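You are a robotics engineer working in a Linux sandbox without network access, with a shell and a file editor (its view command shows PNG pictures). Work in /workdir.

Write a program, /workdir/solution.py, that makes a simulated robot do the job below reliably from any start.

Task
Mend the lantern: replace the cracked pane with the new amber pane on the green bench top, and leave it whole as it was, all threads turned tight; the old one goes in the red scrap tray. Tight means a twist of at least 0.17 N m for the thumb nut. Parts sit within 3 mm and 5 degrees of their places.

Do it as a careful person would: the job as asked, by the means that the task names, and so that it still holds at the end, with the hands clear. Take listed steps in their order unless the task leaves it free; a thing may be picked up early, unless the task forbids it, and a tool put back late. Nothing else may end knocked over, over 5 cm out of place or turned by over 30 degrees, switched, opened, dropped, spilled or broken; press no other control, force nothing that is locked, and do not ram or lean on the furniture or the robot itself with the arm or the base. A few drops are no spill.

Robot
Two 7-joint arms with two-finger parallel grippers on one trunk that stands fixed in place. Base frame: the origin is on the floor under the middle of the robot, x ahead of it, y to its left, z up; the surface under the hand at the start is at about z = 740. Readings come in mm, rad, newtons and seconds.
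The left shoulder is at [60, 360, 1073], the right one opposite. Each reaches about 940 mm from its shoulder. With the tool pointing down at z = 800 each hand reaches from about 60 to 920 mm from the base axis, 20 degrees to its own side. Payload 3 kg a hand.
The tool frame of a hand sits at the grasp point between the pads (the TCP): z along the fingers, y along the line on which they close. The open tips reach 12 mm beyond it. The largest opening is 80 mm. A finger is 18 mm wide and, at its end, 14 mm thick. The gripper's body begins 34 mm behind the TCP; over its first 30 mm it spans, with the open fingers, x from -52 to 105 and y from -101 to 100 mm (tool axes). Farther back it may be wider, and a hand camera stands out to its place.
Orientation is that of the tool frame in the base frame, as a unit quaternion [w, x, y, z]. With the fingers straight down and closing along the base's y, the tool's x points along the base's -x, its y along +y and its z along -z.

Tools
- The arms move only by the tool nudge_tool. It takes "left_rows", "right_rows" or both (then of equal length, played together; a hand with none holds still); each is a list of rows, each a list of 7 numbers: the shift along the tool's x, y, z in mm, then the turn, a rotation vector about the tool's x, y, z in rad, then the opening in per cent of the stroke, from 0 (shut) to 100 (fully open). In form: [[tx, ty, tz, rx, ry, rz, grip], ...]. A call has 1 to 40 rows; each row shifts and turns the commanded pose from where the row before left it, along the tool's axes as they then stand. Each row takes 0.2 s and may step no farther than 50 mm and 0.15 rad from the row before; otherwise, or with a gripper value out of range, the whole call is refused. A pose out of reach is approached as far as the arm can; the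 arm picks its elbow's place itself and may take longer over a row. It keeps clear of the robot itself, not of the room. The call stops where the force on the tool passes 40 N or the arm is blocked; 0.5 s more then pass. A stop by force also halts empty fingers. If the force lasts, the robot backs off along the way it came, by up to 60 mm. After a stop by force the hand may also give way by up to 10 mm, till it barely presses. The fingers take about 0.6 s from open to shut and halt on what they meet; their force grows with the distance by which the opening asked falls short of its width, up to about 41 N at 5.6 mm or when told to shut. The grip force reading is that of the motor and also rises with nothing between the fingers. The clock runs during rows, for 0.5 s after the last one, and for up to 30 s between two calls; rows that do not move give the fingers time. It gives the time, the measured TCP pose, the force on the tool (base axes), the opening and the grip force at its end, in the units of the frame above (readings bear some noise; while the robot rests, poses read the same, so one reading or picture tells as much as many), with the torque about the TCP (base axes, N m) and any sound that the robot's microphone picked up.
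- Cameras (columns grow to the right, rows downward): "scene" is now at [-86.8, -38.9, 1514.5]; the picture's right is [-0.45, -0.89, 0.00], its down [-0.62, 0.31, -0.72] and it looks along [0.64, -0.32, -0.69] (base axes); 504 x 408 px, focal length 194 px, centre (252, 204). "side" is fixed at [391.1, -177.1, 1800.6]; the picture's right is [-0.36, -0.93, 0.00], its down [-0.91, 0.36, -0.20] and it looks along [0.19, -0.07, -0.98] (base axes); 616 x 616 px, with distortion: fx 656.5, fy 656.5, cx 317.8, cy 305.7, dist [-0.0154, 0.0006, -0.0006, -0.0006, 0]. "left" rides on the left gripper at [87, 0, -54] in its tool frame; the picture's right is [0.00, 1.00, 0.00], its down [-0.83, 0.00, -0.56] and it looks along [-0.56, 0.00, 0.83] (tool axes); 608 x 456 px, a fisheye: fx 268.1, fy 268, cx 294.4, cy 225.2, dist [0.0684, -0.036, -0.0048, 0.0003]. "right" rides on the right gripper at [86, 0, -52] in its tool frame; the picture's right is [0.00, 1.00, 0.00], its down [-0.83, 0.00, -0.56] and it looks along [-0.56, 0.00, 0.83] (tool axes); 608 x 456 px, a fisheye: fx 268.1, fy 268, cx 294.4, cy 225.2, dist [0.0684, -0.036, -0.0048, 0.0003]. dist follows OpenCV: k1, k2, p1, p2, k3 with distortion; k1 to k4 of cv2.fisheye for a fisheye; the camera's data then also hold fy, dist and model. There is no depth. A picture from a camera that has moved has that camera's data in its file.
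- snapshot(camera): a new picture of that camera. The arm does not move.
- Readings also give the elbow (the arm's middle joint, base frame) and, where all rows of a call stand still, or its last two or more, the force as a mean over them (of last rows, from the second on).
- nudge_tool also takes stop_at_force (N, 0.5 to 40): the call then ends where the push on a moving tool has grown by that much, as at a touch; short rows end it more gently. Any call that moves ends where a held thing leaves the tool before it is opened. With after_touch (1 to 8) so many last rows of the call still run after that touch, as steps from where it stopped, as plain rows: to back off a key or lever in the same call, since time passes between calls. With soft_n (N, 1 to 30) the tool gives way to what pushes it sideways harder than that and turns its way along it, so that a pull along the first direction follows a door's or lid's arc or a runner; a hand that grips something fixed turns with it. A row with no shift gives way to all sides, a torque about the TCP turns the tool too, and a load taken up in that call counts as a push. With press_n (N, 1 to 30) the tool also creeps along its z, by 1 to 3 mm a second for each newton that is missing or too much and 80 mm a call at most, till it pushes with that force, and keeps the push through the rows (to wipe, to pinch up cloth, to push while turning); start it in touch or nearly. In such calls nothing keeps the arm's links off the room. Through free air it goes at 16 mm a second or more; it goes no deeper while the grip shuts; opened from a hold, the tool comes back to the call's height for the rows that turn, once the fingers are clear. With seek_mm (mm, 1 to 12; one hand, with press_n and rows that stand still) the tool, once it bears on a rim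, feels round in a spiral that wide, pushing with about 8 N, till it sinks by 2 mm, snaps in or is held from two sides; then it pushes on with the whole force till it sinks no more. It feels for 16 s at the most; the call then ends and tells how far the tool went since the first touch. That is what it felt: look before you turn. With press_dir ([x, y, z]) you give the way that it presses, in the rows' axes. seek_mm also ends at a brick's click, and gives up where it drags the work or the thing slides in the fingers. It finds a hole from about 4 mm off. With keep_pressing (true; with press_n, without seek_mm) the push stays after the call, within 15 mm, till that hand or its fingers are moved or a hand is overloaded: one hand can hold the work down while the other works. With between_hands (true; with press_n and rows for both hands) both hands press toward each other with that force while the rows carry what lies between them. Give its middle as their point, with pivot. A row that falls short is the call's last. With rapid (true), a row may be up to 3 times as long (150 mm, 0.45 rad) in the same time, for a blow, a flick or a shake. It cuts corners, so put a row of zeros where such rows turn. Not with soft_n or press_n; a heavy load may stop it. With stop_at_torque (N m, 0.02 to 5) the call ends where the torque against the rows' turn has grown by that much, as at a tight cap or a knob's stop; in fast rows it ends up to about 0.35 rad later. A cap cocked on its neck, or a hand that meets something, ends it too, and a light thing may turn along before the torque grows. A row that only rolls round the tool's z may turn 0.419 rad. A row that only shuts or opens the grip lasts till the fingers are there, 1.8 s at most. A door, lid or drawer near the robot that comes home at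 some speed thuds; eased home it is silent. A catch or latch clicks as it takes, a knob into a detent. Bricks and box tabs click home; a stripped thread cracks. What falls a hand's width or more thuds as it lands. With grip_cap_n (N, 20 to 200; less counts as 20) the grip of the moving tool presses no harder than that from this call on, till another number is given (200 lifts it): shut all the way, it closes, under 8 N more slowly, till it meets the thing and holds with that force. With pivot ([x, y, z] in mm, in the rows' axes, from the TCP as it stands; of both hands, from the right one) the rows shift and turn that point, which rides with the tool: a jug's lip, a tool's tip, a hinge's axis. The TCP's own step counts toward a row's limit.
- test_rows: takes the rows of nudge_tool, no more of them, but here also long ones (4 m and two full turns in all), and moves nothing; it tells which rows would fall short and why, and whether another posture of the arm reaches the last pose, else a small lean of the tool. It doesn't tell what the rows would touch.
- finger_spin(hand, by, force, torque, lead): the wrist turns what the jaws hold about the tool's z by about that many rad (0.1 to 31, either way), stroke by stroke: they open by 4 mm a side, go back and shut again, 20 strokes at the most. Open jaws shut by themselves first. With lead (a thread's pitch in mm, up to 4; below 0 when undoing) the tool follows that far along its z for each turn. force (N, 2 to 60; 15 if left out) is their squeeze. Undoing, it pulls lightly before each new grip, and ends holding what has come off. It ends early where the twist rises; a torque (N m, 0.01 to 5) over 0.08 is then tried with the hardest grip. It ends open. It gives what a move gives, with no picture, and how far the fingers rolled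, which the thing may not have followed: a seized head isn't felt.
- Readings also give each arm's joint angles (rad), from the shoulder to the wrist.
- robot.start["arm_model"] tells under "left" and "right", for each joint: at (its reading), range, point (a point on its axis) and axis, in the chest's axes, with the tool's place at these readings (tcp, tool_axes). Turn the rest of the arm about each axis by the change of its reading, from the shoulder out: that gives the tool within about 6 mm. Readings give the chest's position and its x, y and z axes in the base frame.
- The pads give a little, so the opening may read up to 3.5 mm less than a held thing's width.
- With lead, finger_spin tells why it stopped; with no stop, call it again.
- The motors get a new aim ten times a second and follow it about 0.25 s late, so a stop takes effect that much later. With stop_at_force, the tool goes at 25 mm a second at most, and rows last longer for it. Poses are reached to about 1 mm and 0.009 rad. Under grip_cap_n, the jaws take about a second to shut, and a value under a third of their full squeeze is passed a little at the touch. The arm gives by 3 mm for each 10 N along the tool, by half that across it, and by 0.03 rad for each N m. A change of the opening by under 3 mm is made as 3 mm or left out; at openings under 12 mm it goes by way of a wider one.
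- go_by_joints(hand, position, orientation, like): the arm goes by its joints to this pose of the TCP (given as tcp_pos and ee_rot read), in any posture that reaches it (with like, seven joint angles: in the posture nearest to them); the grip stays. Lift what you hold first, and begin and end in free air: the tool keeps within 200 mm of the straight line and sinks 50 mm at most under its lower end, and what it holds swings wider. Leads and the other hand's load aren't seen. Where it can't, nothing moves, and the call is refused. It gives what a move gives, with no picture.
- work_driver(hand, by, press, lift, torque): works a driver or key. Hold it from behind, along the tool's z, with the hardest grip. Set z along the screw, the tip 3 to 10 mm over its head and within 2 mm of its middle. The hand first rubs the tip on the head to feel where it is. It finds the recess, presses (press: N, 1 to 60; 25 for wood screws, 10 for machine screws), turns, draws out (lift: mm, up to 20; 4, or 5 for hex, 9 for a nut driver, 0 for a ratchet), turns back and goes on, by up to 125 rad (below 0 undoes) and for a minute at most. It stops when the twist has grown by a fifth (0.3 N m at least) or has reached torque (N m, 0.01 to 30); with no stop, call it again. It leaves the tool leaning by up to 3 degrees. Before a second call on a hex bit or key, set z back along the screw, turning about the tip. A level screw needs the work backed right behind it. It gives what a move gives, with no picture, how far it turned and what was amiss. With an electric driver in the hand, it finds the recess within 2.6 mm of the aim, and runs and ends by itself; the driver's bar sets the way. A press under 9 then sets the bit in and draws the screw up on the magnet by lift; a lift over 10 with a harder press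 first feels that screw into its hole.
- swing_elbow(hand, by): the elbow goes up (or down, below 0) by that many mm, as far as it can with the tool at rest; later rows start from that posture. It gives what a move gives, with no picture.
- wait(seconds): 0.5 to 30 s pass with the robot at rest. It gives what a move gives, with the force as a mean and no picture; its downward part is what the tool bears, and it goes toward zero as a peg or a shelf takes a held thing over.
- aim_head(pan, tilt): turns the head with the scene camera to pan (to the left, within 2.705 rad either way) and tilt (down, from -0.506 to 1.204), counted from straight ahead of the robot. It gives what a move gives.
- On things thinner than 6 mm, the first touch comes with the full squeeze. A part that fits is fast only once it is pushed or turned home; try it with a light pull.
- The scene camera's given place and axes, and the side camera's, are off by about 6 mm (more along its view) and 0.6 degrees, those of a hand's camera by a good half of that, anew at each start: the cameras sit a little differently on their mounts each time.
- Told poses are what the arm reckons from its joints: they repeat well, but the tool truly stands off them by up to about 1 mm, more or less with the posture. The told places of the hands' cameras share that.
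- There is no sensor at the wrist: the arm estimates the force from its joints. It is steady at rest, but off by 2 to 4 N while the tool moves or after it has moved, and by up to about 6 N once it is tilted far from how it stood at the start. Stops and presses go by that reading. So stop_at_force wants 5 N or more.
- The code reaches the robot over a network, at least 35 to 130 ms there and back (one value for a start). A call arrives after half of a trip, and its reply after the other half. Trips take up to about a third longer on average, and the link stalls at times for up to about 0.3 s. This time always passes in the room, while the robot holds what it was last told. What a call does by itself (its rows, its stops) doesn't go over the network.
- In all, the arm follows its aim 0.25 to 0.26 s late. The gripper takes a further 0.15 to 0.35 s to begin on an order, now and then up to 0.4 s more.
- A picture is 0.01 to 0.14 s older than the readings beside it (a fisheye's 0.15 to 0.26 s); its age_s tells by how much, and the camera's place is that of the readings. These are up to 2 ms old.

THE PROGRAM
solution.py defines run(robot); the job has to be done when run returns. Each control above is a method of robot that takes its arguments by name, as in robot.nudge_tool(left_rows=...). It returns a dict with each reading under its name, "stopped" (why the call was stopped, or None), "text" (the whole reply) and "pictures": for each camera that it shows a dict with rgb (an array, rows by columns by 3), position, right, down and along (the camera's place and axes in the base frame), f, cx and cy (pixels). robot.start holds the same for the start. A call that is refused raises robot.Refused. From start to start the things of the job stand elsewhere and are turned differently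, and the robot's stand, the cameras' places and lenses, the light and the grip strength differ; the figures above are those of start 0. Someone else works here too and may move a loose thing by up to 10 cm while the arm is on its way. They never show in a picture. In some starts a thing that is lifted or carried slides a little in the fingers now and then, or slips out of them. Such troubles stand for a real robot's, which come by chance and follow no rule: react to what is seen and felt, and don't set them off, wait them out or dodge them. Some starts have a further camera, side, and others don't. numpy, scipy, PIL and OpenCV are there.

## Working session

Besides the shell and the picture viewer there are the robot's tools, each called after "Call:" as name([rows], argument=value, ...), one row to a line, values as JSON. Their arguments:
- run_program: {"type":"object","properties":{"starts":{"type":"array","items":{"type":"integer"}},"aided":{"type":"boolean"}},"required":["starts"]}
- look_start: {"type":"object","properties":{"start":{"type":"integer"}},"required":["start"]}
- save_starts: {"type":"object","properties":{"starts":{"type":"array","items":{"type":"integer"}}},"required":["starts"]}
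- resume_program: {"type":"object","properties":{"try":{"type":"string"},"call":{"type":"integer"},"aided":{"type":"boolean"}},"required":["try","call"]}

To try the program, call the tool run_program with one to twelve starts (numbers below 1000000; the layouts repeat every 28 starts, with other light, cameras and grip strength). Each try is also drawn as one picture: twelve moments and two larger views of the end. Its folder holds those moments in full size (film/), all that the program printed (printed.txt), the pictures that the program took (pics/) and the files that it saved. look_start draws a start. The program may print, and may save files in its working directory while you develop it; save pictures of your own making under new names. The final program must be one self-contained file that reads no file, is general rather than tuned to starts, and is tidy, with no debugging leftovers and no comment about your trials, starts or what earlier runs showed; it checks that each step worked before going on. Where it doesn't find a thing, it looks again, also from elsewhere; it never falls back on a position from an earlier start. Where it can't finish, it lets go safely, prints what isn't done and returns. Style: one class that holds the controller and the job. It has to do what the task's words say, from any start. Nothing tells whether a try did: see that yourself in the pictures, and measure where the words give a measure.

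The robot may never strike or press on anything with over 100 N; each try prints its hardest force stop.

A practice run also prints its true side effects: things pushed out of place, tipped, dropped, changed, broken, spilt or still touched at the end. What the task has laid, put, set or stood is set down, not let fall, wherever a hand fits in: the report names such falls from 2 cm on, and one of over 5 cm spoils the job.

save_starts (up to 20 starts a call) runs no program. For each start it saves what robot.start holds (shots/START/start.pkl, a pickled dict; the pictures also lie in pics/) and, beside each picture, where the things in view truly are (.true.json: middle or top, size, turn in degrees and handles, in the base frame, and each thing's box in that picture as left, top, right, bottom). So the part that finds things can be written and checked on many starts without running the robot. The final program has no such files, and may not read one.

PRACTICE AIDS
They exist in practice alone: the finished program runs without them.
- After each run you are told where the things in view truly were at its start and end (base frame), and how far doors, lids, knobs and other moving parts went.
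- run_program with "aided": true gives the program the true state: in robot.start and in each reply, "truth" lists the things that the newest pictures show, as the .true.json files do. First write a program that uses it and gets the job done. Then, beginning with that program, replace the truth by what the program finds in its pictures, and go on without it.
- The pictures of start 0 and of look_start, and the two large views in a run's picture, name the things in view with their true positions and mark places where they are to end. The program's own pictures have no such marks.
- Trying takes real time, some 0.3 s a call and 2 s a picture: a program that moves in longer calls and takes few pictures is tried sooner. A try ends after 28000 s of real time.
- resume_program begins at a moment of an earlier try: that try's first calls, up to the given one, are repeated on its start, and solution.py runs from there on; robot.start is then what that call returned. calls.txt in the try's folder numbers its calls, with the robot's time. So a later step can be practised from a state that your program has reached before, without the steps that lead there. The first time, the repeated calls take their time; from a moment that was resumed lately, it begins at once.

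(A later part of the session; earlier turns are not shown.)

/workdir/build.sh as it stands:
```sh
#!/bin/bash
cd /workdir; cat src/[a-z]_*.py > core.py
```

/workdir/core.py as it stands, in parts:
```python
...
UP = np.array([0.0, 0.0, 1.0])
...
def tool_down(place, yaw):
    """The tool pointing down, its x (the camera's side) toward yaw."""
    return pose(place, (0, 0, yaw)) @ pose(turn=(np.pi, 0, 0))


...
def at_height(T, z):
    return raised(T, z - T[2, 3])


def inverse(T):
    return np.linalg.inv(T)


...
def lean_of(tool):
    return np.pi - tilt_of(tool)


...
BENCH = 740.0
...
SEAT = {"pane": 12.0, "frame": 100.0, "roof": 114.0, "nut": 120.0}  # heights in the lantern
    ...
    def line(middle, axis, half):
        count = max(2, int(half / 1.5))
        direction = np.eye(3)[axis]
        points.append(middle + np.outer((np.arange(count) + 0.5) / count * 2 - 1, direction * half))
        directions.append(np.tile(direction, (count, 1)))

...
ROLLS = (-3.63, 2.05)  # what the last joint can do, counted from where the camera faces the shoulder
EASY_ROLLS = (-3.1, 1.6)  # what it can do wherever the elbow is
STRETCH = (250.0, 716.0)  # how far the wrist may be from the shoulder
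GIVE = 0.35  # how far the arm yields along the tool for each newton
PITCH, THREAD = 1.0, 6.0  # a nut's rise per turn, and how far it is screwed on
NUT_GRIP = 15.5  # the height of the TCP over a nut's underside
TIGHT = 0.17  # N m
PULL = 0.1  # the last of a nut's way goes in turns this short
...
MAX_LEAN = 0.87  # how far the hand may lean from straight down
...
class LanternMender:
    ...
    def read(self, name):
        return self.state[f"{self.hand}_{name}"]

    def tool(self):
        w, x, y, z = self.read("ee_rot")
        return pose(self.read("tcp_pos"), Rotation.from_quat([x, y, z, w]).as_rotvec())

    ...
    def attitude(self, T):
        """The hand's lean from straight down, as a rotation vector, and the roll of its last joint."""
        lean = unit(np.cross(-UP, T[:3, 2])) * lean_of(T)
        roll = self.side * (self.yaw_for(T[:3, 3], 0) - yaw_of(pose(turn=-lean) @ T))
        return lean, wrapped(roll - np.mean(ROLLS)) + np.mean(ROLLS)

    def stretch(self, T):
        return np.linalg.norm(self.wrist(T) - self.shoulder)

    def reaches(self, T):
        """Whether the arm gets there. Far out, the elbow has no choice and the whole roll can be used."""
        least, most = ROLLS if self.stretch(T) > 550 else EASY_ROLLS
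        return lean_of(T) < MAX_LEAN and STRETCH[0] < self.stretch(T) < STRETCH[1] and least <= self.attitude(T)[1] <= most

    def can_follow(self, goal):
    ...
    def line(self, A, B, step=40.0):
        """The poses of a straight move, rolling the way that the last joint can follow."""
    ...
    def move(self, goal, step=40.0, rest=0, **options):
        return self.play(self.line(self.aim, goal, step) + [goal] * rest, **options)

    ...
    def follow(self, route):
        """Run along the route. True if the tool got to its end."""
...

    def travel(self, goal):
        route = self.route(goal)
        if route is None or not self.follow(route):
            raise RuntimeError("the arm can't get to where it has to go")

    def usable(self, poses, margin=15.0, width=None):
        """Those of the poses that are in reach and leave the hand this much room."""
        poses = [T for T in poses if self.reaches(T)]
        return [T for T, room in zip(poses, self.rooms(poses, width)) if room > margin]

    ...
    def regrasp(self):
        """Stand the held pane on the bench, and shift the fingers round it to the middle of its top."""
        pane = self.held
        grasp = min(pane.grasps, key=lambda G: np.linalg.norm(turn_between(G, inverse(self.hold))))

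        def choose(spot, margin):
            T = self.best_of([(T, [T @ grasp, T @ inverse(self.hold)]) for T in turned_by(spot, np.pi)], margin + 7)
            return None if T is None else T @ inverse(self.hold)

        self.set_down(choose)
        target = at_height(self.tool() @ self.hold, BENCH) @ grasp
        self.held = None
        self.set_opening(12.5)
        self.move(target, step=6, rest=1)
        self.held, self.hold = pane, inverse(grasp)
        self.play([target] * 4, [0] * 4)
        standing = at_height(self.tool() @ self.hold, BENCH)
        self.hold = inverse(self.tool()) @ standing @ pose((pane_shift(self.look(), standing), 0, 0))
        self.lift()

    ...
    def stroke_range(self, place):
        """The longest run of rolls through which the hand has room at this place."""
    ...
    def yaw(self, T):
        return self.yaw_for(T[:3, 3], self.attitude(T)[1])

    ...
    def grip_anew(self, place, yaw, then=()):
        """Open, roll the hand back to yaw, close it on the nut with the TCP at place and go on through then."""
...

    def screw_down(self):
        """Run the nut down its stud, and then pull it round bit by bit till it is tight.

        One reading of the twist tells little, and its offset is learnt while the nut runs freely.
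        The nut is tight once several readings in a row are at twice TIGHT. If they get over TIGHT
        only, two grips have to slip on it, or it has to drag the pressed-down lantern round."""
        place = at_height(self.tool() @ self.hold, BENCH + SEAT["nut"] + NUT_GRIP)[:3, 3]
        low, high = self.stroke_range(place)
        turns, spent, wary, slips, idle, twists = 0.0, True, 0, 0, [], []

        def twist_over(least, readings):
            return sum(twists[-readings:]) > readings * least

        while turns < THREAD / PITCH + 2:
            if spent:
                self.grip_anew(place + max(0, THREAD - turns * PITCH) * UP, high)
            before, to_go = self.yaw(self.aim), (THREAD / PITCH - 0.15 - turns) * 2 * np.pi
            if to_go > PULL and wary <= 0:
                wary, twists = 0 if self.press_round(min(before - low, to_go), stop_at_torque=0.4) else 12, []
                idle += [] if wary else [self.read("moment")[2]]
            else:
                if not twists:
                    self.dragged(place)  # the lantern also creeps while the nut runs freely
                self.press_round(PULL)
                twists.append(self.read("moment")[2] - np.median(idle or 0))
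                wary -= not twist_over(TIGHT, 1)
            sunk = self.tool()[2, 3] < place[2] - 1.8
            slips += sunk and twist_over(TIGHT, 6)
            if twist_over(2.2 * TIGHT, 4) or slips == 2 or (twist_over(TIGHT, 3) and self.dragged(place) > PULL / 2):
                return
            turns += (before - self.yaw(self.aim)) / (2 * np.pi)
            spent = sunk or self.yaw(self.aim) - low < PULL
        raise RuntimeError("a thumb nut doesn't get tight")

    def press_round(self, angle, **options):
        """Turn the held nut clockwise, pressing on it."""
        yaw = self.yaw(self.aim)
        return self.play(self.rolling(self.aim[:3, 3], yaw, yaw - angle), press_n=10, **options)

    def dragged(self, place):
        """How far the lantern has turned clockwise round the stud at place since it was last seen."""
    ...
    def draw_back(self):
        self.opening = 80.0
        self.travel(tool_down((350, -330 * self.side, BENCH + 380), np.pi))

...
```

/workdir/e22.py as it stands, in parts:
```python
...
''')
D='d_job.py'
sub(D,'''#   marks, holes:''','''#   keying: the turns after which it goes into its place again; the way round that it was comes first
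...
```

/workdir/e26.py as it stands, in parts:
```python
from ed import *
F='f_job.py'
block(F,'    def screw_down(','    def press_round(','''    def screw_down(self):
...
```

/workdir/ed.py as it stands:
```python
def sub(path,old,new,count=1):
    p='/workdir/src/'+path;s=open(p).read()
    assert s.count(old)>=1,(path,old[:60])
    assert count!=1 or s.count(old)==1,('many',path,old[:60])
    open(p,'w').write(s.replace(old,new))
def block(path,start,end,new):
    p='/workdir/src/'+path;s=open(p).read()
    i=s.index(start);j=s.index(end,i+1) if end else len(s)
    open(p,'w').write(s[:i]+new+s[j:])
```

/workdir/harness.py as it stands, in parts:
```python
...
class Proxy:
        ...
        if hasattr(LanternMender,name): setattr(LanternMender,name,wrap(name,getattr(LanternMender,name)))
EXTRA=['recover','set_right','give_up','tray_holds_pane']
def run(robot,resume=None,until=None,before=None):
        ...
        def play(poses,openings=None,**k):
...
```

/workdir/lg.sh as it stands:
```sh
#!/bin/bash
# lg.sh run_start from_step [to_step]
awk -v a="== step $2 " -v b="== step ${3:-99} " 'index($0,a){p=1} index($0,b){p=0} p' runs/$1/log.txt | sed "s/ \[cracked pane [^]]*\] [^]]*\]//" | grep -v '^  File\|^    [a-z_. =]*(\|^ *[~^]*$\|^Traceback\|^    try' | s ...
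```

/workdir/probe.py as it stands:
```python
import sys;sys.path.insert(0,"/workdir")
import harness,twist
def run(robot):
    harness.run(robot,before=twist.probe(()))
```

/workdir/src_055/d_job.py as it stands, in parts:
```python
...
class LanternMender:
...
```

```bash
cd /workdir && python - <<'E'
import glob,re,numpy as np
z=[]
for f in sorted(glob.glob('runs/0[56]*_start*/log.txt')):
    t=open(f).read()
    for b in t.split(' > screw_down')[1:]:
        b=b.split(' > let_go')[0]
        m=re.findall(r"press_n': 10\} p\[\S+, \S+, (\S+)\]",b)
        if m: z.append(float(m[-1]))
import sys;sys.path.insert(0,'.');import core
print(len(z),np.percentile(np.array(z)-(core.BENCH+core.SEAT['nut']+core.NUT_GRIP),[0,1,10,50,90,99,100]).round(1))
E
cat ed.py; cat src/a_geometry.py | sed -n 1,110p
```

```text
118 [-2.5 -2.5 -2.2 -1.9 -0.4  0.7  0.8]
def sub(path,old,new,count=1):
    p='/workdir/src/'+path;s=open(p).read()
    assert s.count(old)>=1,(path,old[:60])
    assert count!=1 or s.count(old)==1,('many',path,old[:60])
    open(p,'w').write(s.replace(old,new))
def block(path,start,end,new):
    p='/workdir/src/'+path;s=open(p).read()
    i=s.index(start);j=s.index(end,i+1) if end else len(s)
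    open(p,'w').write(s[:i]+new+s[j:])
"""Mend the lantern: take it apart, swap the cracked pane and put it together again.

One arm does the work and looks with its own camera. Parts are found by their colours and then
placed exactly by fitting the edges of a small solid model to the pictures. Lengths are in mm,
angles in rad, and a pose is a 4 x 4 matrix in the base frame.
"""
from types import SimpleNamespace as Record

import cv2
import numpy as np
from scipy.ndimage import gaussian_filter
from scipy.optimize import differential_evolution
from scipy.spatial.transform import Rotation

# ---------------------------------------------------------------------------------- poses

UP = np.array([0.0, 0.0, 1.0])


def pose(place=(0, 0, 0), turn=(0, 0, 0)):
    """The pose with this origin and this rotation vector."""
    T = np.eye(4)
    T[:3, :3] = Rotation.from_rotvec(turn).as_matrix()
    T[:3, 3] = place
    return T


def upright(x, y, z, yaw):
    return pose((x, y, z), (0, 0, yaw))


def tool_down(place, yaw):
    """The tool pointing down, its x (the camera's side) toward yaw."""
    return pose(place, (0, 0, yaw)) @ pose(turn=(np.pi, 0, 0))


def shifted(T, by):
    return pose(by) @ T


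def raised(T, by):
    return shifted(T, (0, 0, by))


def backed(tool, by):
    return tool @ pose((0, 0, -by))


def at_height(T, z):
    return raised(T, z - T[2, 3])


def inverse(T):
    return np.linalg.inv(T)


def carry_points(T, points):
    return np.asarray(points, float) @ T[:3, :3].T + T[:3, 3]


def yaw_of(T):
    return np.arctan2(T[1, 0], T[0, 0])


def heading(yaw):
    return np.array([np.cos(yaw), np.sin(yaw), 0.0])


def bearing(vector):
    return np.arctan2(vector[1], vector[0])


def wrapped(angle, period=2 * np.pi):
    return (angle + period / 2) % period - period / 2


def turn_between(A, B):
    """The rotation vector from A to B, in A's axes."""
    return Rotation.from_matrix(A[:3, :3].T @ B[:3, :3]).as_rotvec()


def levelled(T):
    return upright(*T[:3, 3], yaw_of(T))


def tilt_of(T):
    return np.arccos(np.clip(T[2, 2], -1, 1))


def lean_of(tool):
    return np.pi - tilt_of(tool)


def gap(A, B):
    """The level distance between two poses."""
    return np.linalg.norm(A[:2, 3] - B[:2, 3])


def unit(vectors):
    return vectors / (np.linalg.norm(vectors, axis=-1, keepdims=True) + 1e-9)


def turned_by(T, period):
    """The pose turned about its own z by each multiple of period."""
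    return [T @ upright(0, 0, 0, yaw) for yaw in np.arange(0, 6.28, period)]


def first_of(choices):
    return next((choice for choice in choices if choice is not None), None)
```

```bash
cd /workdir && cp -r src src_061 && cat > e27.py <<'E'
from ed import *
sub('d_job.py','''        """Whether the arm gets there. Far out, the elbow has no choice and the whole roll can be used."""
        least, most = ROLLS if self.stretch(T) > 550 else EASY_ROLLS
        return lean_of(T) < MAX_LEAN and STRETCH[0] < self.stretch(T) < STRETCH[1] and least <= self.attitude(T)[1] <= most
''','''        """Whether the arm gets there. Far out, the elbow has no choice and the whole roll can be used;
        close in, the wrist is bent too far for the hand to lean."""
        least, most = ROLLS if self.stretch(T) > 550 else EASY_ROLLS
        return (lean_of(T) < MAX_LEAN and STRETCH[0] + 200 * lean_of(T) < self.stretch(T) < STRETCH[1]
                and least <= self.attitude(T)[1] <= most)
''')
block('d_job.py','    def travel(self, goal):','    def usable(','''    def home(self):
        """The tool's pose high up in front of its shoulder."""
        return tool_down((420, self.shoulder[1], BENCH + 380), np.pi)

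    def unwind(self):
        """Bring the arm back into its usual posture, with the elbow up, where it is clear of everything."""
        self.follow(self.route(self.home()) or self.line(self.aim, at_height(self.aim, BENCH + 380)))
        x, y, z, w = Rotation.from_matrix(self.home()[:3, :3]).as_quat().tolist()
        self.state = self.robot.go_by_joints(hand=self.hand, position=self.home()[:3, 3].tolist(),
                                             orientation=[w, x, y, z], like=ELBOW_UP)
        self.aim = self.tool()

    def travel(self, goal):
        """Go to goal; if the arm falls short or its shoulder has turned over, once more from its usual posture."""
        for second_try in (False, True):
            route = self.route(goal)
            if route and self.follow(route) and (second_try or abs(self.read("joint angles")[2]) < 1.8):
                return
            if not second_try:
                self.unwind()
        raise RuntimeError("the arm can't get to where it has to go")

''')
sub('d_job.py','''GIVE = 0.35''','''ELBOW_UP = [0.0, -0.5, 0.0, 2.45, 0.0, 1.2, 0.0]  # the joints' angles with the hand in front of the shoulder
GIVE = 0.35''')
sub('f_job.py','''        self.travel(tool_down((350, -330 * self.side, BENCH + 380), np.pi))''','''        self.travel(self.home())''')
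sub('f_job.py','''        self.move(target, step=6, rest=1)
        self.held, self.hold = pane, inverse(grasp)
        self.play([target] * 4, [0] * 4)
''','''        reached = self.follow(self.line(self.aim, target, step=6) + [target] * 2)
        self.held, self.hold = pane, inverse(grasp) if reached else inverse(self.tool()) @ target @ inverse(grasp)
        self.play([self.aim] * 4, [0] * 4)
''')
block('f_job.py','    def screw_down(self):','    def press_round(','''    def screw_down(self):
        """Run the nut down its stud, and then pull it round bit by bit till it is tight.

        One reading of the twist tells little, and its offset is learnt while the nut runs freely.
        The nut is tight once several readings in a row are at twice TIGHT, or once two grips have slipped
        on it at more than TIGHT, or once it drags the pressed-down lantern round, which takes more still."""
        place = at_height(self.tool() @ self.hold, BENCH + SEAT["nut"] + NUT_GRIP)[:3, 3]
        low, high = self.stroke_range(place)
        turns, spent, wary, slips, drags, idle, twists = 0.0, True, 0, 0, 0, [], []

        def twist_over(least, readings):
            return sum(twists[-readings:]) > readings * least

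        while not (twist_over(2.2 * TIGHT, 5) or slips == 2 or drags + twist_over(TIGHT, 3) >= 2):
            if turns > THREAD / PITCH + 2:
                raise RuntimeError("a thumb nut doesn't get tight")
            if spent:
                self.grip_anew(place + max(0, THREAD - turns * PITCH) * UP, high)
            before, to_go = self.yaw(self.aim), (THREAD / PITCH - 0.15 - turns) * 2 * np.pi
            if to_go > PULL and wary <= 0:
                wary = 0 if self.press_round(min(before - low, to_go), stop_at_torque=0.4) else 12
                drags, twists = 0, []
                idle += [] if wary else [self.read("moment")[2]]
            else:
                if not twists:
                    self.dragged(place)  # the lantern also creeps while the nut runs freely
                self.press_round(PULL)
                twists.append(self.read("moment")[2] - np.median(idle or 0))
                drags += int(self.dragged(place) > PULL / 2)
                wary -= not twist_over(TIGHT, 1)
            sunk = self.tool()[2, 3] < place[2] - 1.8
            slips += sunk and twist_over(TIGHT, 6)
            turns += (before - self.yaw(self.aim)) / (2 * np.pi)
            spent = sunk or self.yaw(self.aim) - low < PULL
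        if self.tool()[2, 3] > place[2] + 3:
            raise RuntimeError("a thumb nut jams before it is down")

''')
E
python e27.py && ./build.sh && sed -i "s/EXTRA=\['recover',/EXTRA=['unwind','recover',/" harness.py && grep -n "def follow" -A12 core.py && ./rs.sh 060_start149 6 6
```

```text
867:    def follow(self, route):
868-        """Run along the route. True if the tool got to its end."""
869-        if not self.play(route):
870-            raise RuntimeError("the arm met something on its way")
871-        lack = inverse(self.tool()) @ route[-1]
872-        if np.linalg.norm(lack[:3, 3]) > 8 or np.linalg.norm(turn_between(self.tool(), route[-1])) > 0.05:
873-            self.aim = self.tool()
874-            return False
875-        self.heed_reading()
876-        return True
877-
878-    def home(self):
879-        """The tool's pose high up in front of its shoulder."""
== step 6 put in the new pane call 149 t 355 real 410 cpu 31
```

```bash
cd /workdir && python - <<'E'
from ed import *
sub('d_job.py','tool_down((420, self.shoulder[1], BENCH + 380), np.pi)','tool_down((350, -330 * self.side, BENCH + 380), np.pi)')
sub('d_job.py','[0.0, -0.5, 0.0, 2.45, 0.0, 1.2, 0.0]','[0.0, -0.6, 0.0, 2.6, 0.0, 1.1, 0.0]')
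E
./build.sh && cat > solution.py <<'E'
import sys;sys.path.insert(0,"/workdir")
import harness
from harness import *
def reaches(self,T):
    least, most = ROLLS if self.stretch(T) > 550 else EASY_ROLLS
    return lean_of(T) < MAX_LEAN and STRETCH[0] < self.stretch(T) < STRETCH[1] and least <= self.attitude(T)[1] <= most
def before(m): LanternMender.reaches=reaches
def run(robot):
    harness.run(robot,resume="/workdir/runs/060_start149/ck6.pkl",until=6,before=before)
E
```

```text
(no output)
```

Call:
resume_program(try="060_start149", call=149, aided=true)

```text
start 149: the program ran to its end; ended at 431 s after 32 calls; force stops 0; side effects: none; picture: runs/062_start149/film.png
truly, at the start (base frame, mm): white lantern middle [669.0, 48.0, 807.0], turned -33.0 degrees; amber pane middle [698.0, 91.0, 795.0], turned -33.0 degrees; amber pane middle [626.0, 76.0, 795.0], turned 57.0 degrees; amber pane middle [866.0, -60.0, 791.0], turned -45.0 degrees; lantern frame middle [669.0, 48.0, 847.0], turned -33.0 degrees; lantern roof middle [669.0, 48.0, 878.0], turned -33.0 degrees; thumb nut middle [597.0, 33.0, 871.0], turned -33.0 degrees; thumb nut middle [741.0, 63.0, 871.0], turned -33.0 degrees; cracked pane middle [641.0, 4.0, 795.0], turned -33.0 degrees; red scrap tray top [778.0, -170.0, 744.0], turned -45.0 degrees; leaflet middle [670.0, 388.0, 885.0], turned -48.0 degrees; red scrap tray middle [778.0, -170.0, 752.0], turned -45.0 degrees
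truly, at the end (base frame, mm): white lantern middle [670.0, 48.0, 807.0], turned -33.0 degrees; amber pane middle [698.0, 92.0, 795.0], turned -33.0 degrees; amber pane middle [626.0, 76.0, 795.0], turned 57.0 degrees; amber pane middle [714.0, 20.0, 795.0], turned 57.0 degrees; amber pane middle [642.0, 5.0, 795.0], turned 147.0 degrees; lantern frame middle [373.0, 232.0, 747.0], turned -30.0 degrees; lantern roof middle [517.0, 135.0, 764.0], turned -30.0 degrees; thumb nut middle [629.0, 216.0, 751.0], turned -151.0 degrees; thumb nut middle [516.0, -9.0, 751.0], turned 131.0 degrees; cracked pane middle [783.0, -172.0, 746.0], turned -120.0 degrees; red scrap tray top [778.0, -170.0, 744.0], turned -45.0 degrees; red scrap tray middle [778.0, -170.0, 752.0], turned -45.0 degrees; leaflet middle [670.0, 388.0, 885.0], turned -48.0 degrees
truly, parts that move: light switch rocker turns from -7 (shut) to 7 (open) degrees: 7 at the start, 7 to 7 on the way, 7 at the end
The lantern is mended.
```

```bash
cd /workdir && W=200 ./lg.sh 062_start149 6 7 | grep -v 'snap\|search' | tail -n +10 | head -50
```

```text
  #156 [369] 1  p[843.9, -37.3, 824.9] F[0.2, 0.1, 1.2] Mz0.07 w4.4 q7 -3.353 Q[0.15, 1.41, 0.69, 0.77, -0.64, 0.6] E[371, 261, 1061]
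 > lift
  #157 [370] 5  p[843.3, -37.5, 861.0] F[0.2, 1.0, -0.6] Mz0.14 w4.4 q7 -3.325 Q[0.12, 1.32, 0.69, 0.85, -0.64, 0.62] E[373, 270, 1089]
 > regrasp
  #158 test every row is in reach
  #159 [378] 25  p[517.2, 263.6, 846.8] F[1.3, 0.1, -0.1] Mz0.23 w4.4 q7 -2.367 Q[-2.04, -0.44, 2.2, 2.74, -0.45, -0.46] E[200, 230, 1338]
 > unwind
  #160 [388] 39  p[350.6, 330.3, 1119.5] F[-0.7, -0.6, -2.2] Mz0.04 w4.4 q7 -0.382 Q[-0.62, -1.04, 0.55, 2.66, 0.46, 1.46] E[-106, 187, 1294]
  #161 [390] go_by_joints {'hand': 'left', 'position': [350.0, 330.0, 1120.0], 'orientation': [3.749399456654644e-33, 6.123233995736766e-17, 1.0, 6.123233995736766e-17], 'like': [0.0, -0.6, 0.0, 2.6, 
  #162 [397] 31  p[516.3, 264.5, 847.3] F[0.5, -0.9, -1.2] Mz0.16 w4.4 q7 -0.674 Q[0.06, 0.24, 0.04, 2.41, -2.39, 0.08] E[215, 347, 1360]
 > check_hold 
    hold [-12.5   -0.    83.06] [0.0, -0.55, 0.0]
  #164 [398] 5 SF p[516.2, 264.1, 824.5] F[-0.1, -0.1, -1.5] Mz0.24 w4.4 q7 -0.585 Q[0.02, 0.3, 0.1, 2.39, -2.47, 0.13] E[233, 349, 1350]
  #165 [400] 7 SF p[516.4, 263.9, 816.7] F[-0.1, -1.3, 0.5] Mz0.15 w4.4 q7 -0.56 Q[0.01, 0.33, 0.11, 2.39, -2.5, 0.15] E[239, 349, 1346] row 7: force
  #166 [402] 2 SF p[516.3, 263.7, 816.7] F[0.0, -1.2, -0.7] Mz0.14 w4.4 q7 -0.574 Q[0.02, 0.33, 0.11, 2.39, -2.48, 0.15] E[238, 349, 1346] row 2: force
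  #167 [403] 1  p[516.4, 263.7, 816.7] F[0.0, -1.3, -0.7] Mz0.15 w12.4 q7 -0.574 Q[0.02, 0.33, 0.11, 2.39, -2.48, 0.15] E[238, 349, 1346]
  #168 [406] 8  p[549.4, 264.0, 818.6] F[-0.3, -1.5, 0.7] Mz0.03 w12.4 q7 -2.492 Q[-0.6, 0.46, 0.72, 2.36, -0.65, 0.52] E[253, 426, 1328]
  #169 [408] 4  p[549.4, 263.9, 818.6] F[-0.3, -1.6, 0.7] Mz0.02 w4.4 q7 -2.492 Q[-0.6, 0.46, 0.72, 2.36, -0.65, 0.52] E[253, 426, 1328]
    pane_shift -1.0 true [-1.33 -0.12 43.  ]
 > lift
  #171 [410] 5  p[549.4, 263.4, 854.7] F[0.9, -0.2, -1.9] Mz-0.03 w4.4 q7 -2.576 Q[-0.68, 0.37, 0.83, 2.38, -0.53, 0.57] E[228, 418, 1347]
 > seat
  #172 [416] 27  p[642.0, 5.3, 970.7] F[-1.6, 0.1, -1.3] Mz-0.04 w4.4 q7 0.187 Q[0.06, 0.58, 0.59, 1.61, -0.35, 1.06] E[287, 300, 1300]
 > check_hold 
    hold [-1.  -0.  78.6] [0.0, -0.0, 0.0]
    fit white lantern 1v share 0.78 n489 (670.1,48.3,740.0 147.6) moved[-0.05  0.05  0.  ] err[0.11 0.27 0.  ] 0.6
  #174 [418] 3  p[641.9, 4.1, 946.9] F[-0.3, -0.6, -1.0] Mz0.06 w4.4 q7 0.197 Q[0.07, 0.61, 0.57, 1.63, -0.37, 1.01] E[294, 298, 1292]
  #175 [418] 2  p[641.8, 5.4, 947.0] F[0.1, -0.5, -0.7] Mz0.07 w4.4 q7 0.195 Q[0.07, 0.61, 0.58, 1.63, -0.37, 1.01] E[294, 299, 1293]
 > lower  
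  #176 [423] 18 SF p[641.5, 5.0, 911.2] F[-0.7, -1.2, -0.2] Mz0.04 w4.4 q7 0.216 Q[0.09, 0.66, 0.55, 1.65, -0.4, 0.95] E[304, 295, 1280]
  #177 [426] 16 SF p[641.5, 5.1, 834.3] F[-2.0, -0.6, 0.1] Mz0.08 w4.4 q7 0.25 Q[0.14, 0.78, 0.48, 1.65, -0.46, 0.83] E[326, 285, 1247]
  #178 [428] 4 SF p[642.0, 4.8, 830.6] F[-1.5, 0.1, 0.9] Mz0.02 w4.4 q7 0.25 Q[0.14, 0.78, 0.48, 1.65, -0.46, 0.82] E[327, 284, 1245] row 4: force
 < lower True
 > let_go
  #179 [429] 1  p[641.7, 5.6, 830.6] F[-1.6, -0.5, -0.2] Mz-0.02 w22.4 q7 0.25 Q[0.14, 0.78, 0.48, 1.65, -0.46, 0.82] E[327, 285, 1246]
  #180 [431] 6  p[641.5, 5.7, 865.8] F[0.5, 0.7, -0.6] Mz0.06 w22.4 q7 0.232 Q[0.12, 0.72, 0.5, 1.66, -0.43, 0.87] E[316, 289, 1263]
    fit white lantern 1v share 0.61 n329 (670.4,48.2,740.0 147.3) moved[ 0.25 -0.05  0.  ] err[0.36 0.22 0.  ] 0.3
    SITS pane 1v 0.49 n22
== end call 181 t 431 real 67 cpu 5
```

```bash
cd /workdir && cp probe.py solution.py
```

```text
(no output)
```

Call:
run_program(starts=[200,201,204,205,206,207,208,209,213,214,215,220], aided=true)

```text
start 200: the program ran to its end; ended at 442 s after 193 calls; force stops 0; side effects: none; picture: runs/063_start200/film.png
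truly, at the start (base frame, mm): white lantern middle [613.0, 298.0, 807.0], turned -113.0 degrees; amber pane middle [633.0, 346.0, 795.0], turned -23.0 degrees; amber pane middle [593.0, 250.0, 795.0], turned -23.0 degrees; amber pane middle [866.0, 81.0, 791.0], turned -45.0 degrees; lantern frame middle [613.0, 298.0, 847.0], turned -113.0 degrees; lantern roof middle [613.0, 298.0, 878.0], turned -113.0 degrees; thumb nut middle [585.0, 366.0, 871.0], turned -113.0 degrees; thumb nut middle [641.0, 230.0, 871.0], turned -113.0 degrees; cracked pane middle [565.0, 318.0, 795.0], turned -113.0 degrees; red scrap tray top [742.0, 50.0, 744.0], turned -133.0 degrees; red scrap tray middle [742.0, 50.0, 752.0], turned -133.0 degrees; light switch rocker middle [520.0, 803.0, 1193.0], turned to 7.0 degrees (shut -7.0, open 7.0); leaflet middle [742.0, 419.0, 885.0], turned -46.0 degrees
truly, at the end (base frame, mm): white lantern middle [613.0, 299.0, 807.0], turned -113.0 degrees; amber pane middle [661.0, 279.0, 795.0], turned -113.0 degrees; amber pane middle [634.0, 347.0, 795.0], turned -23.0 degrees; amber pane middle [593.0, 251.0, 795.0], turned -23.0 degrees; amber pane middle [742.0, 50.0, 751.0], turned -28.0 degrees; lantern frame middle [397.0, 306.0, 747.0], turned -45.0 degrees; lantern roof middle [494.0, 434.0, 764.0], turned -135.0 degrees; thumb nut middle [606.0, 146.0, 751.0], turned 84.0 degrees; thumb nut middle [542.0, 178.0, 751.0], turned 111.0 degrees; cracked pane middle [744.0, 51.0, 746.0], turned -28.0 degrees; red scrap tray top [742.0, 50.0, 744.0], turned -133.0 degrees
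truly, parts that move: light switch rocker turns from -7 (shut) to 7 (open) degrees: 7 at the start, 7 to 7 on the way, 7 at the end
Stopped: it found no way there; nothing moved. Not done: put in the new pane, put on the frame, put on the roof, screw on the first nut, screw on the second nut, draw back.

start 201: the program ran to its end; ended at 873 s after 511 calls; force stops 0; side effects: none; picture: runs/063_start201/film.png
truly, at the start (base frame, mm): white lantern middle [610.0, 149.0, 807.0], turned -65.0 degrees; amber pane middle [588.0, 196.0, 795.0], turned 25.0 degrees; amber pane middle [632.0, 101.0, 795.0], turned 25.0 degrees; amber pane middle [866.0, -60.0, 791.0], turned -45.0 degrees; lantern frame middle [610.0, 149.0, 847.0], turned -65.0 degrees; lantern roof middle [610.0, 149.0, 878.0], turned -65.0 degrees; thumb nut middle [541.0, 174.0, 871.0], turned -65.0 degrees; thumb nut middle [679.0, 123.0, 871.0], turned -65.0 degrees; cracked pane middle [563.0, 127.0, 795.0], turned -65.0 degrees; red scrap tray top [694.0, -102.0, 744.0], turned 130.0 degrees; red scrap tray middle [694.0, -102.0, 752.0], turned 130.0 degrees; leaflet middle [682.0, 389.0, 885.0], turned -41.0 degrees
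truly, at the end (base frame, mm): white lantern middle [616.0, 151.0, 807.0], turned -69.0 degrees; amber pane middle [634.0, 102.0, 795.0], turned 21.0 degrees; amber pane middle [567.0, 132.0, 795.0], turned -69.0 degrees; lantern frame middle [616.0, 151.0, 847.0], turned -69.0 degrees; lantern roof middle [616.0, 151.0, 878.0], turned -69.0 degrees; thumb nut middle [549.0, 181.0, 871.0], turned 36.0 degrees; thumb nut middle [683.0, 120.0, 871.0], turned 50.0 degrees; cracked pane middle [693.0, -102.0, 746.0], turned -50.0 degrees; red scrap tray top [690.0, -105.0, 744.0], turned 130.0 degrees; leaflet middle [682.0, 389.0, 885.0], turned -41.0 degrees
The lantern is mended.

start 204: the program ran to its end; ended at 686 s after 305 calls; force stops 0; side effects: none; picture: runs/063_start204/film.png
truly, at the start (base frame, mm): white lantern middle [569.0, 240.0, 807.0], turned -90.0 degrees; amber pane middle [621.0, 240.0, 795.0], turned -90.0 degrees; amber pane middle [569.0, 292.0, 795.0], turned 0.0 degrees; amber pane middle [569.0, 188.0, 795.0], turned 0.0 degrees; amber pane middle [866.0, 11.0, 791.0], turned -45.0 degrees; lantern frame middle [569.0, 240.0, 847.0], turned -90.0 degrees; lantern roof middle [569.0, 240.0, 878.0], turned -90.0 degrees; thumb nut middle [517.0, 293.0, 871.0], turned -90.0 degrees; thumb nut middle [621.0, 188.0, 871.0], turned -90.0 degrees; cracked pane middle [517.0, 241.0, 795.0], turned -90.0 degrees; red scrap tray top [699.0, -25.0, 744.0], turned -135.0 degrees; leaflet middle [711.0, 419.0, 885.0], turned -38.0 degrees; light switch rocker middle [520.0, 732.0, 1193.0], turned to 7.0 degrees (shut -7.0, open 7.0); red scrap tray middle [699.0, -25.0, 752.0], turned -135.0 degrees
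truly, at the end (base frame, mm): white lantern middle [571.0, 241.0, 807.0], turned -90.0 degrees; amber pane middle [623.0, 241.0, 795.0], turned -90.0 degrees; amber pane middle [571.0, 292.0, 795.0], turned 0.0 degrees; amber pane middle [571.0, 188.0, 795.0], turned 0.0 degrees; amber pane middle [518.0, 241.0, 795.0], turned -90.0 degrees; lantern frame middle [571.0, 241.0, 847.0], turned -90.0 degrees; lantern roof middle [404.0, 281.0, 764.0], turned -90.0 degrees; thumb nut middle [577.0, 89.0, 751.0], turned 128.0 degrees; thumb nut middle [514.0, 104.0, 751.0], turned 122.0 degrees; cracked pane middle [702.0, -23.0, 746.0], turned -30.0 degrees; red scrap tray top [699.0, -25.0, 744.0], turned -135.0 degrees; light switch rocker middle [520.0, 732.0, 1193.0], turned to 7.0 degrees (shut -7.0, open 7.0)
truly, parts that move: light switch rocker turns from -7 (shut) to 7 (open) degrees: 7 at the start, 7 to 7 on the way, 7 at the end
Stopped: it found no way there; nothing moved. Not done: put on the roof, screw on the first nut, screw on the second nut, draw back.

start 205: the program ran to its end; ended at 804 s after 533 calls; force stops 0; side effects: none; picture: runs/063_start205/film.png
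truly, at the start (base frame, mm): white lantern middle [669.0, 48.0, 807.0], turned -33.0 degrees; amber pane middle [626.0, 76.0, 795.0], turned 57.0 degrees; amber pane middle [866.0, -60.0, 791.0], turned -45.0 degrees; lantern frame middle [669.0, 48.0, 847.0], turned -33.0 degrees; lantern roof middle [669.0, 48.0, 878.0], turned -33.0 degrees; thumb nut middle [597.0, 33.0, 871.0], turned -33.0 degrees; thumb nut middle [741.0, 63.0, 871.0], turned -33.0 degrees; cracked pane middle [641.0, 4.0, 795.0], turned -33.0 degrees; red scrap tray top [778.0, -170.0, 744.0], turned -45.0 degrees; leaflet middle [670.0, 388.0, 885.0], turned -48.0 degrees; red scrap tray middle [778.0, -170.0, 752.0], turned -45.0 degrees
truly, at the end (base frame, mm): white lantern middle [670.0, 48.0, 807.0], turned -36.0 degrees; amber pane middle [627.0, 78.0, 795.0], turned 54.0 degrees; amber pane middle [639.0, 6.0, 795.0], turned 144.0 degrees; lantern frame middle [669.0, 48.0, 847.0], turned -36.0 degrees; lantern roof middle [669.0, 48.0, 878.0], turned -36.0 degrees; thumb nut middle [597.0, 36.0, 871.0], turned 90.0 degrees; thumb nut middle [742.0, 60.0, 871.0], turned 79.0 degrees; cracked pane middle [783.0, -172.0, 746.0], turned -120.0 degrees; red scrap tray top [778.0, -170.0, 744.0], turned -45.0 degrees; leaflet middle [670.0, 388.0, 885.0], turned -48.0 degrees
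The lantern is mended.

start 206: the program ran to its end; ended at 478 s after 225 calls; force stops 0; side effects: ln pane4 is still touched; picture: runs/063_start206/film.png
truly, at the start (base frame, mm): white lantern middle [616.0, 270.0, 807.0], turned -9.0 degrees; amber pane middle [565.0, 278.0, 795.0], turned 81.0 degrees; amber pane middle [668.0, 262.0, 795.0], turned 81.0 degrees; amber pane middle [866.0, 11.0, 791.0], turned -45.0 degrees; lantern frame middle [616.0, 270.0, 847.0], turned -9.0 degrees; lantern roof middle [616.0, 270.0, 878.0], turned -9.0 degrees; thumb nut middle [557.0, 227.0, 871.0], turned -9.0 degrees; thumb nut middle [676.0, 313.0, 871.0], turned -9.0 degrees; cracked pane middle [608.0, 219.0, 795.0], turned -9.0 degrees; red scrap tray top [772.0, -61.0, 744.0], turned 120.0 degrees; leaflet middle [700.0, 452.0, 885.0], turned -44.0 degrees; red scrap tray middle [772.0, -61.0, 752.0], turned 120.0 degrees; light switch rocker middle [520.0, 732.0, 1193.0], turned to 7.0 degrees (shut -7.0, open 7.0)
truly, at the end (base frame, mm): white lantern middle [618.0, 269.0, 807.0], turned -7.0 degrees; amber pane middle [625.0, 321.0, 795.0], turned -7.0 degrees; amber pane middle [566.0, 275.0, 795.0], turned 83.0 degrees; amber pane middle [670.0, 262.0, 795.0], turned 83.0 degrees; amber pane middle [350.0, 329.0, 1086.0], turned 0.0 degrees; lantern frame middle [593.0, 85.0, 747.0], turned 0.0 degrees; lantern roof middle [433.0, 294.0, 764.0], turned 0.0 degrees; thumb nut middle [545.0, 422.0, 751.0], turned -143.0 degrees; thumb nut middle [481.0, 181.0, 751.0], turned 140.0 degrees; cracked pane middle [768.0, -63.0, 746.0], turned -60.0 degrees; red scrap tray top [768.0, -63.0, 744.0], turned 120.0 degrees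; light switch rocker middle [520.0, 732.0, 1193.0], turned to 7.0 degrees (shut -7.0, open 7.0)
truly, parts that move: light switch rocker turns from -7 (shut) to 7 (open) degrees: 7 at the start, 7 to 7 on the way, 7 at the end
Stopped: it found no way there; nothing moved. Not done: put in the new pane, put on the frame, put on the roof, screw on the first nut, screw on the second nut, draw back.
The arm stays where it is: it found no way there; nothing moved.

start 207: the program ran to its end; ended at 750 s after 423 calls; force stops 0; side effects: none; picture: runs/063_start207/film.png
truly, at the start (base frame, mm): white lantern middle [668.0, 91.0, 807.0], turned -89.0 degrees; amber pane middle [666.0, 143.0, 795.0], turned 1.0 degrees; amber pane middle [669.0, 39.0, 795.0], turned 1.0 degrees; amber pane middle [866.0, 11.0, 791.0], turned -45.0 degrees; lantern frame middle [668.0, 91.0, 847.0], turned -89.0 degrees; lantern roof middle [668.0, 91.0, 878.0], turned -89.0 degrees; thumb nut middle [614.0, 142.0, 871.0], turned -89.0 degrees; thumb nut middle [721.0, 40.0, 871.0], turned -89.0 degrees; cracked pane middle [615.0, 90.0, 795.0], turned -89.0 degrees; red scrap tray top [778.0, -99.0, 744.0], turned -45.0 degrees; leaflet middle [697.0, 407.0, 885.0], turned -52.0 degrees; red scrap tray middle [778.0, -99.0, 752.0], turned -45.0 degrees
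truly, at the end (base frame, mm): white lantern middle [675.0, 92.0, 807.0], turned -91.0 degrees; amber pane middle [673.0, 40.0, 795.0], turned -1.0 degrees; amber pane middle [623.0, 94.0, 795.0], turned -91.0 degrees; lantern frame middle [675.0, 92.0, 847.0], turned -91.0 degrees; lantern roof middle [674.0, 92.0, 878.0], turned -91.0 degrees; thumb nut middle [624.0, 145.0, 871.0], turned 18.0 degrees; thumb nut middle [726.0, 40.0, 871.0], turned 47.0 degrees; cracked pane middle [787.0, -97.0, 746.0], turned -75.0 degrees; red scrap tray top [778.0, -99.0, 744.0], turned -45.0 degrees; light switch rocker middle [520.0, 732.0, 1193.0], turned to 7.0 degrees (shut -7.0, open 7.0); leaflet middle [697.0, 407.0, 885.0], turned -52.0 degrees
truly, parts that move: light switch rocker turns from -7 (shut) to 7 (open) degrees: 7 at the start, 7 to 7 on the way, 7 at the end
The lantern is mended.

start 208: the program ran to its end; ended at 741 s after 438 calls; force stops 0; side effects: none; picture: runs/063_start208/film.png
truly, at the start (base frame, mm): white lantern middle [594.0, 235.0, 807.0], turned -45.0 degrees; amber pane middle [557.0, 272.0, 795.0], turned 45.0 degrees; amber pane middle [630.0, 198.0, 795.0], turned 45.0 degrees; amber pane middle [866.0, 81.0, 791.0], turned -45.0 degrees; lantern frame middle [594.0, 235.0, 847.0], turned -45.0 degrees; lantern roof middle [594.0, 235.0, 878.0], turned -45.0 degrees; thumb nut middle [520.0, 235.0, 871.0], turned -45.0 degrees; thumb nut middle [667.0, 235.0, 871.0], turned -45.0 degrees; cracked pane middle [557.0, 198.0, 795.0], turned -45.0 degrees; red scrap tray top [733.0, 30.0, 744.0], turned -41.0 degrees; red scrap tray middle [733.0, 30.0, 752.0], turned -41.0 degrees; leaflet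 middle [679.0, 485.0, 885.0], turned -59.0 degrees
truly, at the end (base frame, mm): white lantern middle [595.0, 235.0, 807.0], turned -50.0 degrees; amber pane middle [561.0, 276.0, 795.0], turned 40.0 degrees; amber pane middle [628.0, 195.0, 795.0], turned 40.0 degrees; amber pane middle [554.0, 201.0, 795.0], turned -50.0 degrees; lantern frame middle [594.0, 235.0, 847.0], turned -50.0 degrees; lantern roof middle [594.0, 235.0, 878.0], turned -50.0 degrees; thumb nut middle [521.0, 242.0, 871.0], turned 87.0 degrees; thumb nut middle [668.0, 228.0, 871.0], turned 74.0 degrees; cracked pane middle [738.0, 42.0, 746.0], turned -25.0 degrees; red scrap tray top [733.0, 30.0, 744.0], turned -41.0 degrees; leaflet middle [679.0, 485.0, 885.0], turned -59.0 degrees
The lantern is mended.

start 209: the program ran to its end; ended at 820 s after 478 calls; force stops 0; side effects: none; picture: runs/063_start209/film.png
truly, at the start (base frame, mm): white lantern middle [635.0, 135.0, 807.0], turned -54.0 degrees; amber pane middle [605.0, 177.0, 795.0], turned 36.0 degrees; amber pane middle [666.0, 93.0, 795.0], turned 36.0 degrees; amber pane middle [866.0, -60.0, 791.0], turned -45.0 degrees; lantern frame middle [635.0, 135.0, 847.0], turned -54.0 degrees; lantern roof middle [635.0, 135.0, 878.0], turned -54.0 degrees; thumb nut middle [563.0, 146.0, 871.0], turned -54.0 degrees; thumb nut middle [708.0, 123.0, 871.0], turned -54.0 degrees; cracked pane middle [593.0, 104.0, 795.0], turned -54.0 degrees; red scrap tray top [778.0, -170.0, 744.0], turned -45.0 degrees; leaflet middle [666.0, 402.0, 885.0], turned -40.0 degrees; light switch rocker middle [520.0, 662.0, 1193.0], turned to 7.0 degrees (shut -7.0, open 7.0); red scrap tray middle [778.0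, -170.0, 752.0], turned -45.0 degrees
truly, at the end (base frame, mm): white lantern middle [640.0, 143.0, 807.0], turned -61.0 degrees; amber pane middle [665.0, 97.0, 795.0], turned 29.0 degrees; amber pane middle [594.0, 118.0, 795.0], turned -61.0 degrees; lantern frame middle [640.0, 143.0, 847.0], turned 120.0 degrees; lantern roof middle [640.0, 143.0, 878.0], turned -60.0 degrees; thumb nut middle [569.0, 163.0, 871.0], turned 47.0 degrees; thumb nut middle [711.0, 123.0, 871.0], turned 62.0 degrees; cracked pane middle [776.0, -167.0, 746.0], turned -119.0 degrees; red scrap tray top [778.0, -170.0, 744.0], turned -45.0 degrees; leaflet middle [666.0, 402.0, 885.0], turned -40.0 degrees
truly, parts that move: light switch rocker turns from -7 (shut) to 7 (open) degrees: 7 at the start, 7 to 7 on the way, 7 at the end
The lantern is mended.

start 213: the program ran to its end; ended at 857 s after 502 calls; force stops 0; side effects: none; picture: runs/063_start213/film.png
truly, at the start (base frame, mm): white lantern middle [658.0, 233.0, 807.0], turned 29.0 degrees; amber pane middle [633.0, 278.0, 795.0], turned 29.0 degrees; amber pane middle [612.0, 208.0, 795.0], turned 119.0 degrees; amber pane middle [866.0, 81.0, 791.0], turned -45.0 degrees; lantern frame middle [658.0, 233.0, 847.0], turned 29.0 degrees; lantern roof middle [658.0, 233.0, 878.0], turned 29.0 degrees; thumb nut middle [637.0, 162.0, 871.0], turned 29.0 degrees; thumb nut middle [678.0, 303.0, 871.0], turned 29.0 degrees; cracked pane middle [683.0, 187.0, 795.0], turned 29.0 degrees; red scrap tray top [768.0, 6.0, 744.0], turned -135.0 degrees; red scrap tray middle [768.0, 6.0, 752.0], turned -135.0 degrees; leaflet middle [643.0, 506.0, 885.0], turned -43.0 degrees
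truly, at the end (base frame, mm): white lantern middle [658.0, 235.0, 807.0], turned 24.0 degrees; amber pane middle [610.0, 214.0, 795.0], turned 114.0 degrees; amber pane middle [679.0, 187.0, 795.0], turned 24.0 degrees; lantern frame middle [658.0, 234.0, 847.0], turned 24.0 degrees; lantern roof middle [658.0, 234.0, 878.0], turned 24.0 degrees; thumb nut middle [632.0, 167.0, 871.0], turned 93.0 degrees; thumb nut middle [684.0, 304.0, 871.0], turned -173.0 degrees; cracked pane middle [768.0, 5.0, 746.0], turned -45.0 degrees; red scrap tray top [768.0, 6.0, 744.0], turned -135.0 degrees; leaflet middle [643.0, 506.0, 885.0], turned -43.0 degrees
truly, parts that move: light switch rocker turns from -7 (shut) to 7 (open) degrees: 7 at the start, 7 to 7 on the way, 7 at the end
The lantern is mended.

start 214: the program ran to its end; ended at 861 s after 562 calls; force stops 0; side effects: none; picture: runs/063_start214/film.png
truly, at the start (base frame, mm): white lantern middle [634.0, 257.0, 807.0], turned -36.0 degrees; amber pane middle [592.0, 288.0, 795.0], turned 54.0 degrees; amber pane middle [676.0, 226.0, 795.0], turned 54.0 degrees; amber pane middle [902.0, -25.0, 791.0], turned -45.0 degrees; lantern frame middle [634.0, 257.0, 847.0], turned -36.0 degrees; lantern roof middle [634.0, 257.0, 878.0], turned -36.0 degrees; thumb nut middle [561.0, 246.0, 871.0], turned -36.0 degrees; thumb nut middle [707.0, 268.0, 871.0], turned -36.0 degrees; cracked pane middle [603.0, 215.0, 795.0], turned -36.0 degrees; red scrap tray top [711.0, 24.0, 744.0], turned 119.0 degrees; light switch rocker middle [555.0, 697.0, 1193.0], turned to 7.0 degrees (shut -7.0, open 7.0); leaflet middle [748.0, 407.0, 885.0], turned -42.0 degrees; red scrap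 tray middle [711.0, 24.0, 752.0], turned 119.0 degrees
truly, at the end (base frame, mm): white lantern middle [633.0, 257.0, 807.0], turned -38.0 degrees; amber pane middle [592.0, 289.0, 795.0], turned 52.0 degrees; amber pane middle [673.0, 225.0, 795.0], turned 52.0 degrees; amber pane middle [601.0, 216.0, 795.0], turned -38.0 degrees; lantern frame middle [632.0, 257.0, 847.0], turned -38.0 degrees; lantern roof middle [632.0, 257.0, 878.0], turned -38.0 degrees; thumb nut middle [560.0, 248.0, 871.0], turned 75.0 degrees; thumb nut middle [706.0, 266.0, 871.0], turned 45.0 degrees; cracked pane middle [710.0, 25.0, 746.0], turned -46.0 degrees; red scrap tray top [706.0, 20.0, 744.0], turned 119.0 degrees; light switch rocker middle [555.0, 697.0, 1193.0], turned to 7.0 degrees (shut -7.0, open 7.0)
truly, parts that move: light switch rocker turns from -7 (shut) to 7 (open) degrees: 7 at the start, 7 to 7 on the way, 7 at the end
The lantern is mended.

start 215: the program ran to its end; ended at 833 s after 467 calls; force stops 0; side effects: none; picture: runs/063_start215/film.png
truly, at the start (base frame, mm): white lantern middle [517.0, 338.0, 807.0], turned -55.0 degrees; amber pane middle [487.0, 381.0, 795.0], turned 35.0 degrees; amber pane middle [546.0, 296.0, 795.0], turned 35.0 degrees; amber pane middle [866.0, 81.0, 791.0], turned -45.0 degrees; lantern frame middle [517.0, 338.0, 847.0], turned -55.0 degrees; lantern roof middle [517.0, 338.0, 878.0], turned -55.0 degrees; thumb nut middle [444.0, 351.0, 871.0], turned -55.0 degrees; thumb nut middle [589.0, 325.0, 871.0], turned -55.0 degrees; cracked pane middle [474.0, 309.0, 795.0], turned -55.0 degrees; red scrap tray top [660.0, 128.0, 744.0], turned 149.0 degrees; leaflet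 middle [707.0, 478.0, 885.0], turned -37.0 degrees; red scrap tray middle [660.0, 128.0, 752.0], turned 149.0 degrees; light switch rocker middle [520.0, 803.0, 1193.0], turned to 7.0 degrees (shut -7.0, open 7.0)
truly, at the end (base frame, mm): white lantern middle [516.0, 338.0, 807.0], turned -58.0 degrees; amber pane middle [543.0, 294.0, 795.0], turned 31.0 degrees; amber pane middle [471.0, 310.0, 795.0], turned -59.0 degrees; lantern frame middle [515.0, 338.0, 847.0], turned -59.0 degrees; lantern roof middle [515.0, 338.0, 878.0], turned -59.0 degrees; thumb nut middle [444.0, 355.0, 871.0], turned 54.0 degrees; thumb nut middle [587.0, 321.0, 871.0], turned 78.0 degrees; cracked pane middle [662.0, 141.0, 746.0], turned -16.0 degrees; red scrap tray top [660.0, 128.0, 744.0], turned 149.0 degrees
truly, parts that move: light switch rocker turns from -7 (shut) to 7 (open) degrees: 7 at the start, 7 to 7 on the way, 7 at the end
The lantern is mended.

start 220: the program ran to its end; ended at 1044 s after 552 calls; force stops 0; side effects: none; picture: runs/063_start220/film.png
truly, at the start (base frame, mm): white lantern middle [707.0, 69.0, 807.0], turned -74.0 degrees; amber pane middle [693.0, 119.0, 795.0], turned 16.0 degrees; amber pane middle [722.0, 19.0, 795.0], turned 16.0 degrees; amber pane middle [902.0, -25.0, 791.0], turned -45.0 degrees; lantern frame middle [707.0, 69.0, 847.0], turned -74.0 degrees; lantern roof middle [707.0, 69.0, 878.0], turned -74.0 degrees; thumb nut middle [643.0, 105.0, 871.0], turned -74.0 degrees; thumb nut middle [772.0, 34.0, 871.0], turned -74.0 degrees; cracked pane middle [657.0, 55.0, 795.0], turned -74.0 degrees; red scrap tray top [813.0, -134.0, 744.0], turned -45.0 degrees; leaflet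 middle [741.0, 317.0, 885.0], turned -51.0 degrees
truly, at the end (base frame, mm): white lantern middle [709.0, 73.0, 807.0], turned -79.0 degrees; amber pane middle [699.0, 124.0, 795.0], turned 11.0 degrees; amber pane middle [718.0, 22.0, 795.0], turned 11.0 degrees; amber pane middle [658.0, 63.0, 795.0], turned 101.0 degrees; lantern frame middle [709.0, 72.0, 847.0], turned -79.0 degrees; lantern roof middle [709.0, 73.0, 878.0], turned 101.0 degrees; thumb nut middle [648.0, 115.0, 871.0], turned 33.0 degrees; thumb nut middle [769.0, 31.0, 871.0], turned 44.0 degrees; cracked pane middle [824.0, -140.0, 746.0], turned -120.0 degrees; red scrap tray top [813.0, -134.0, 744.0], turned -45.0 degrees
The lantern is mended.
```

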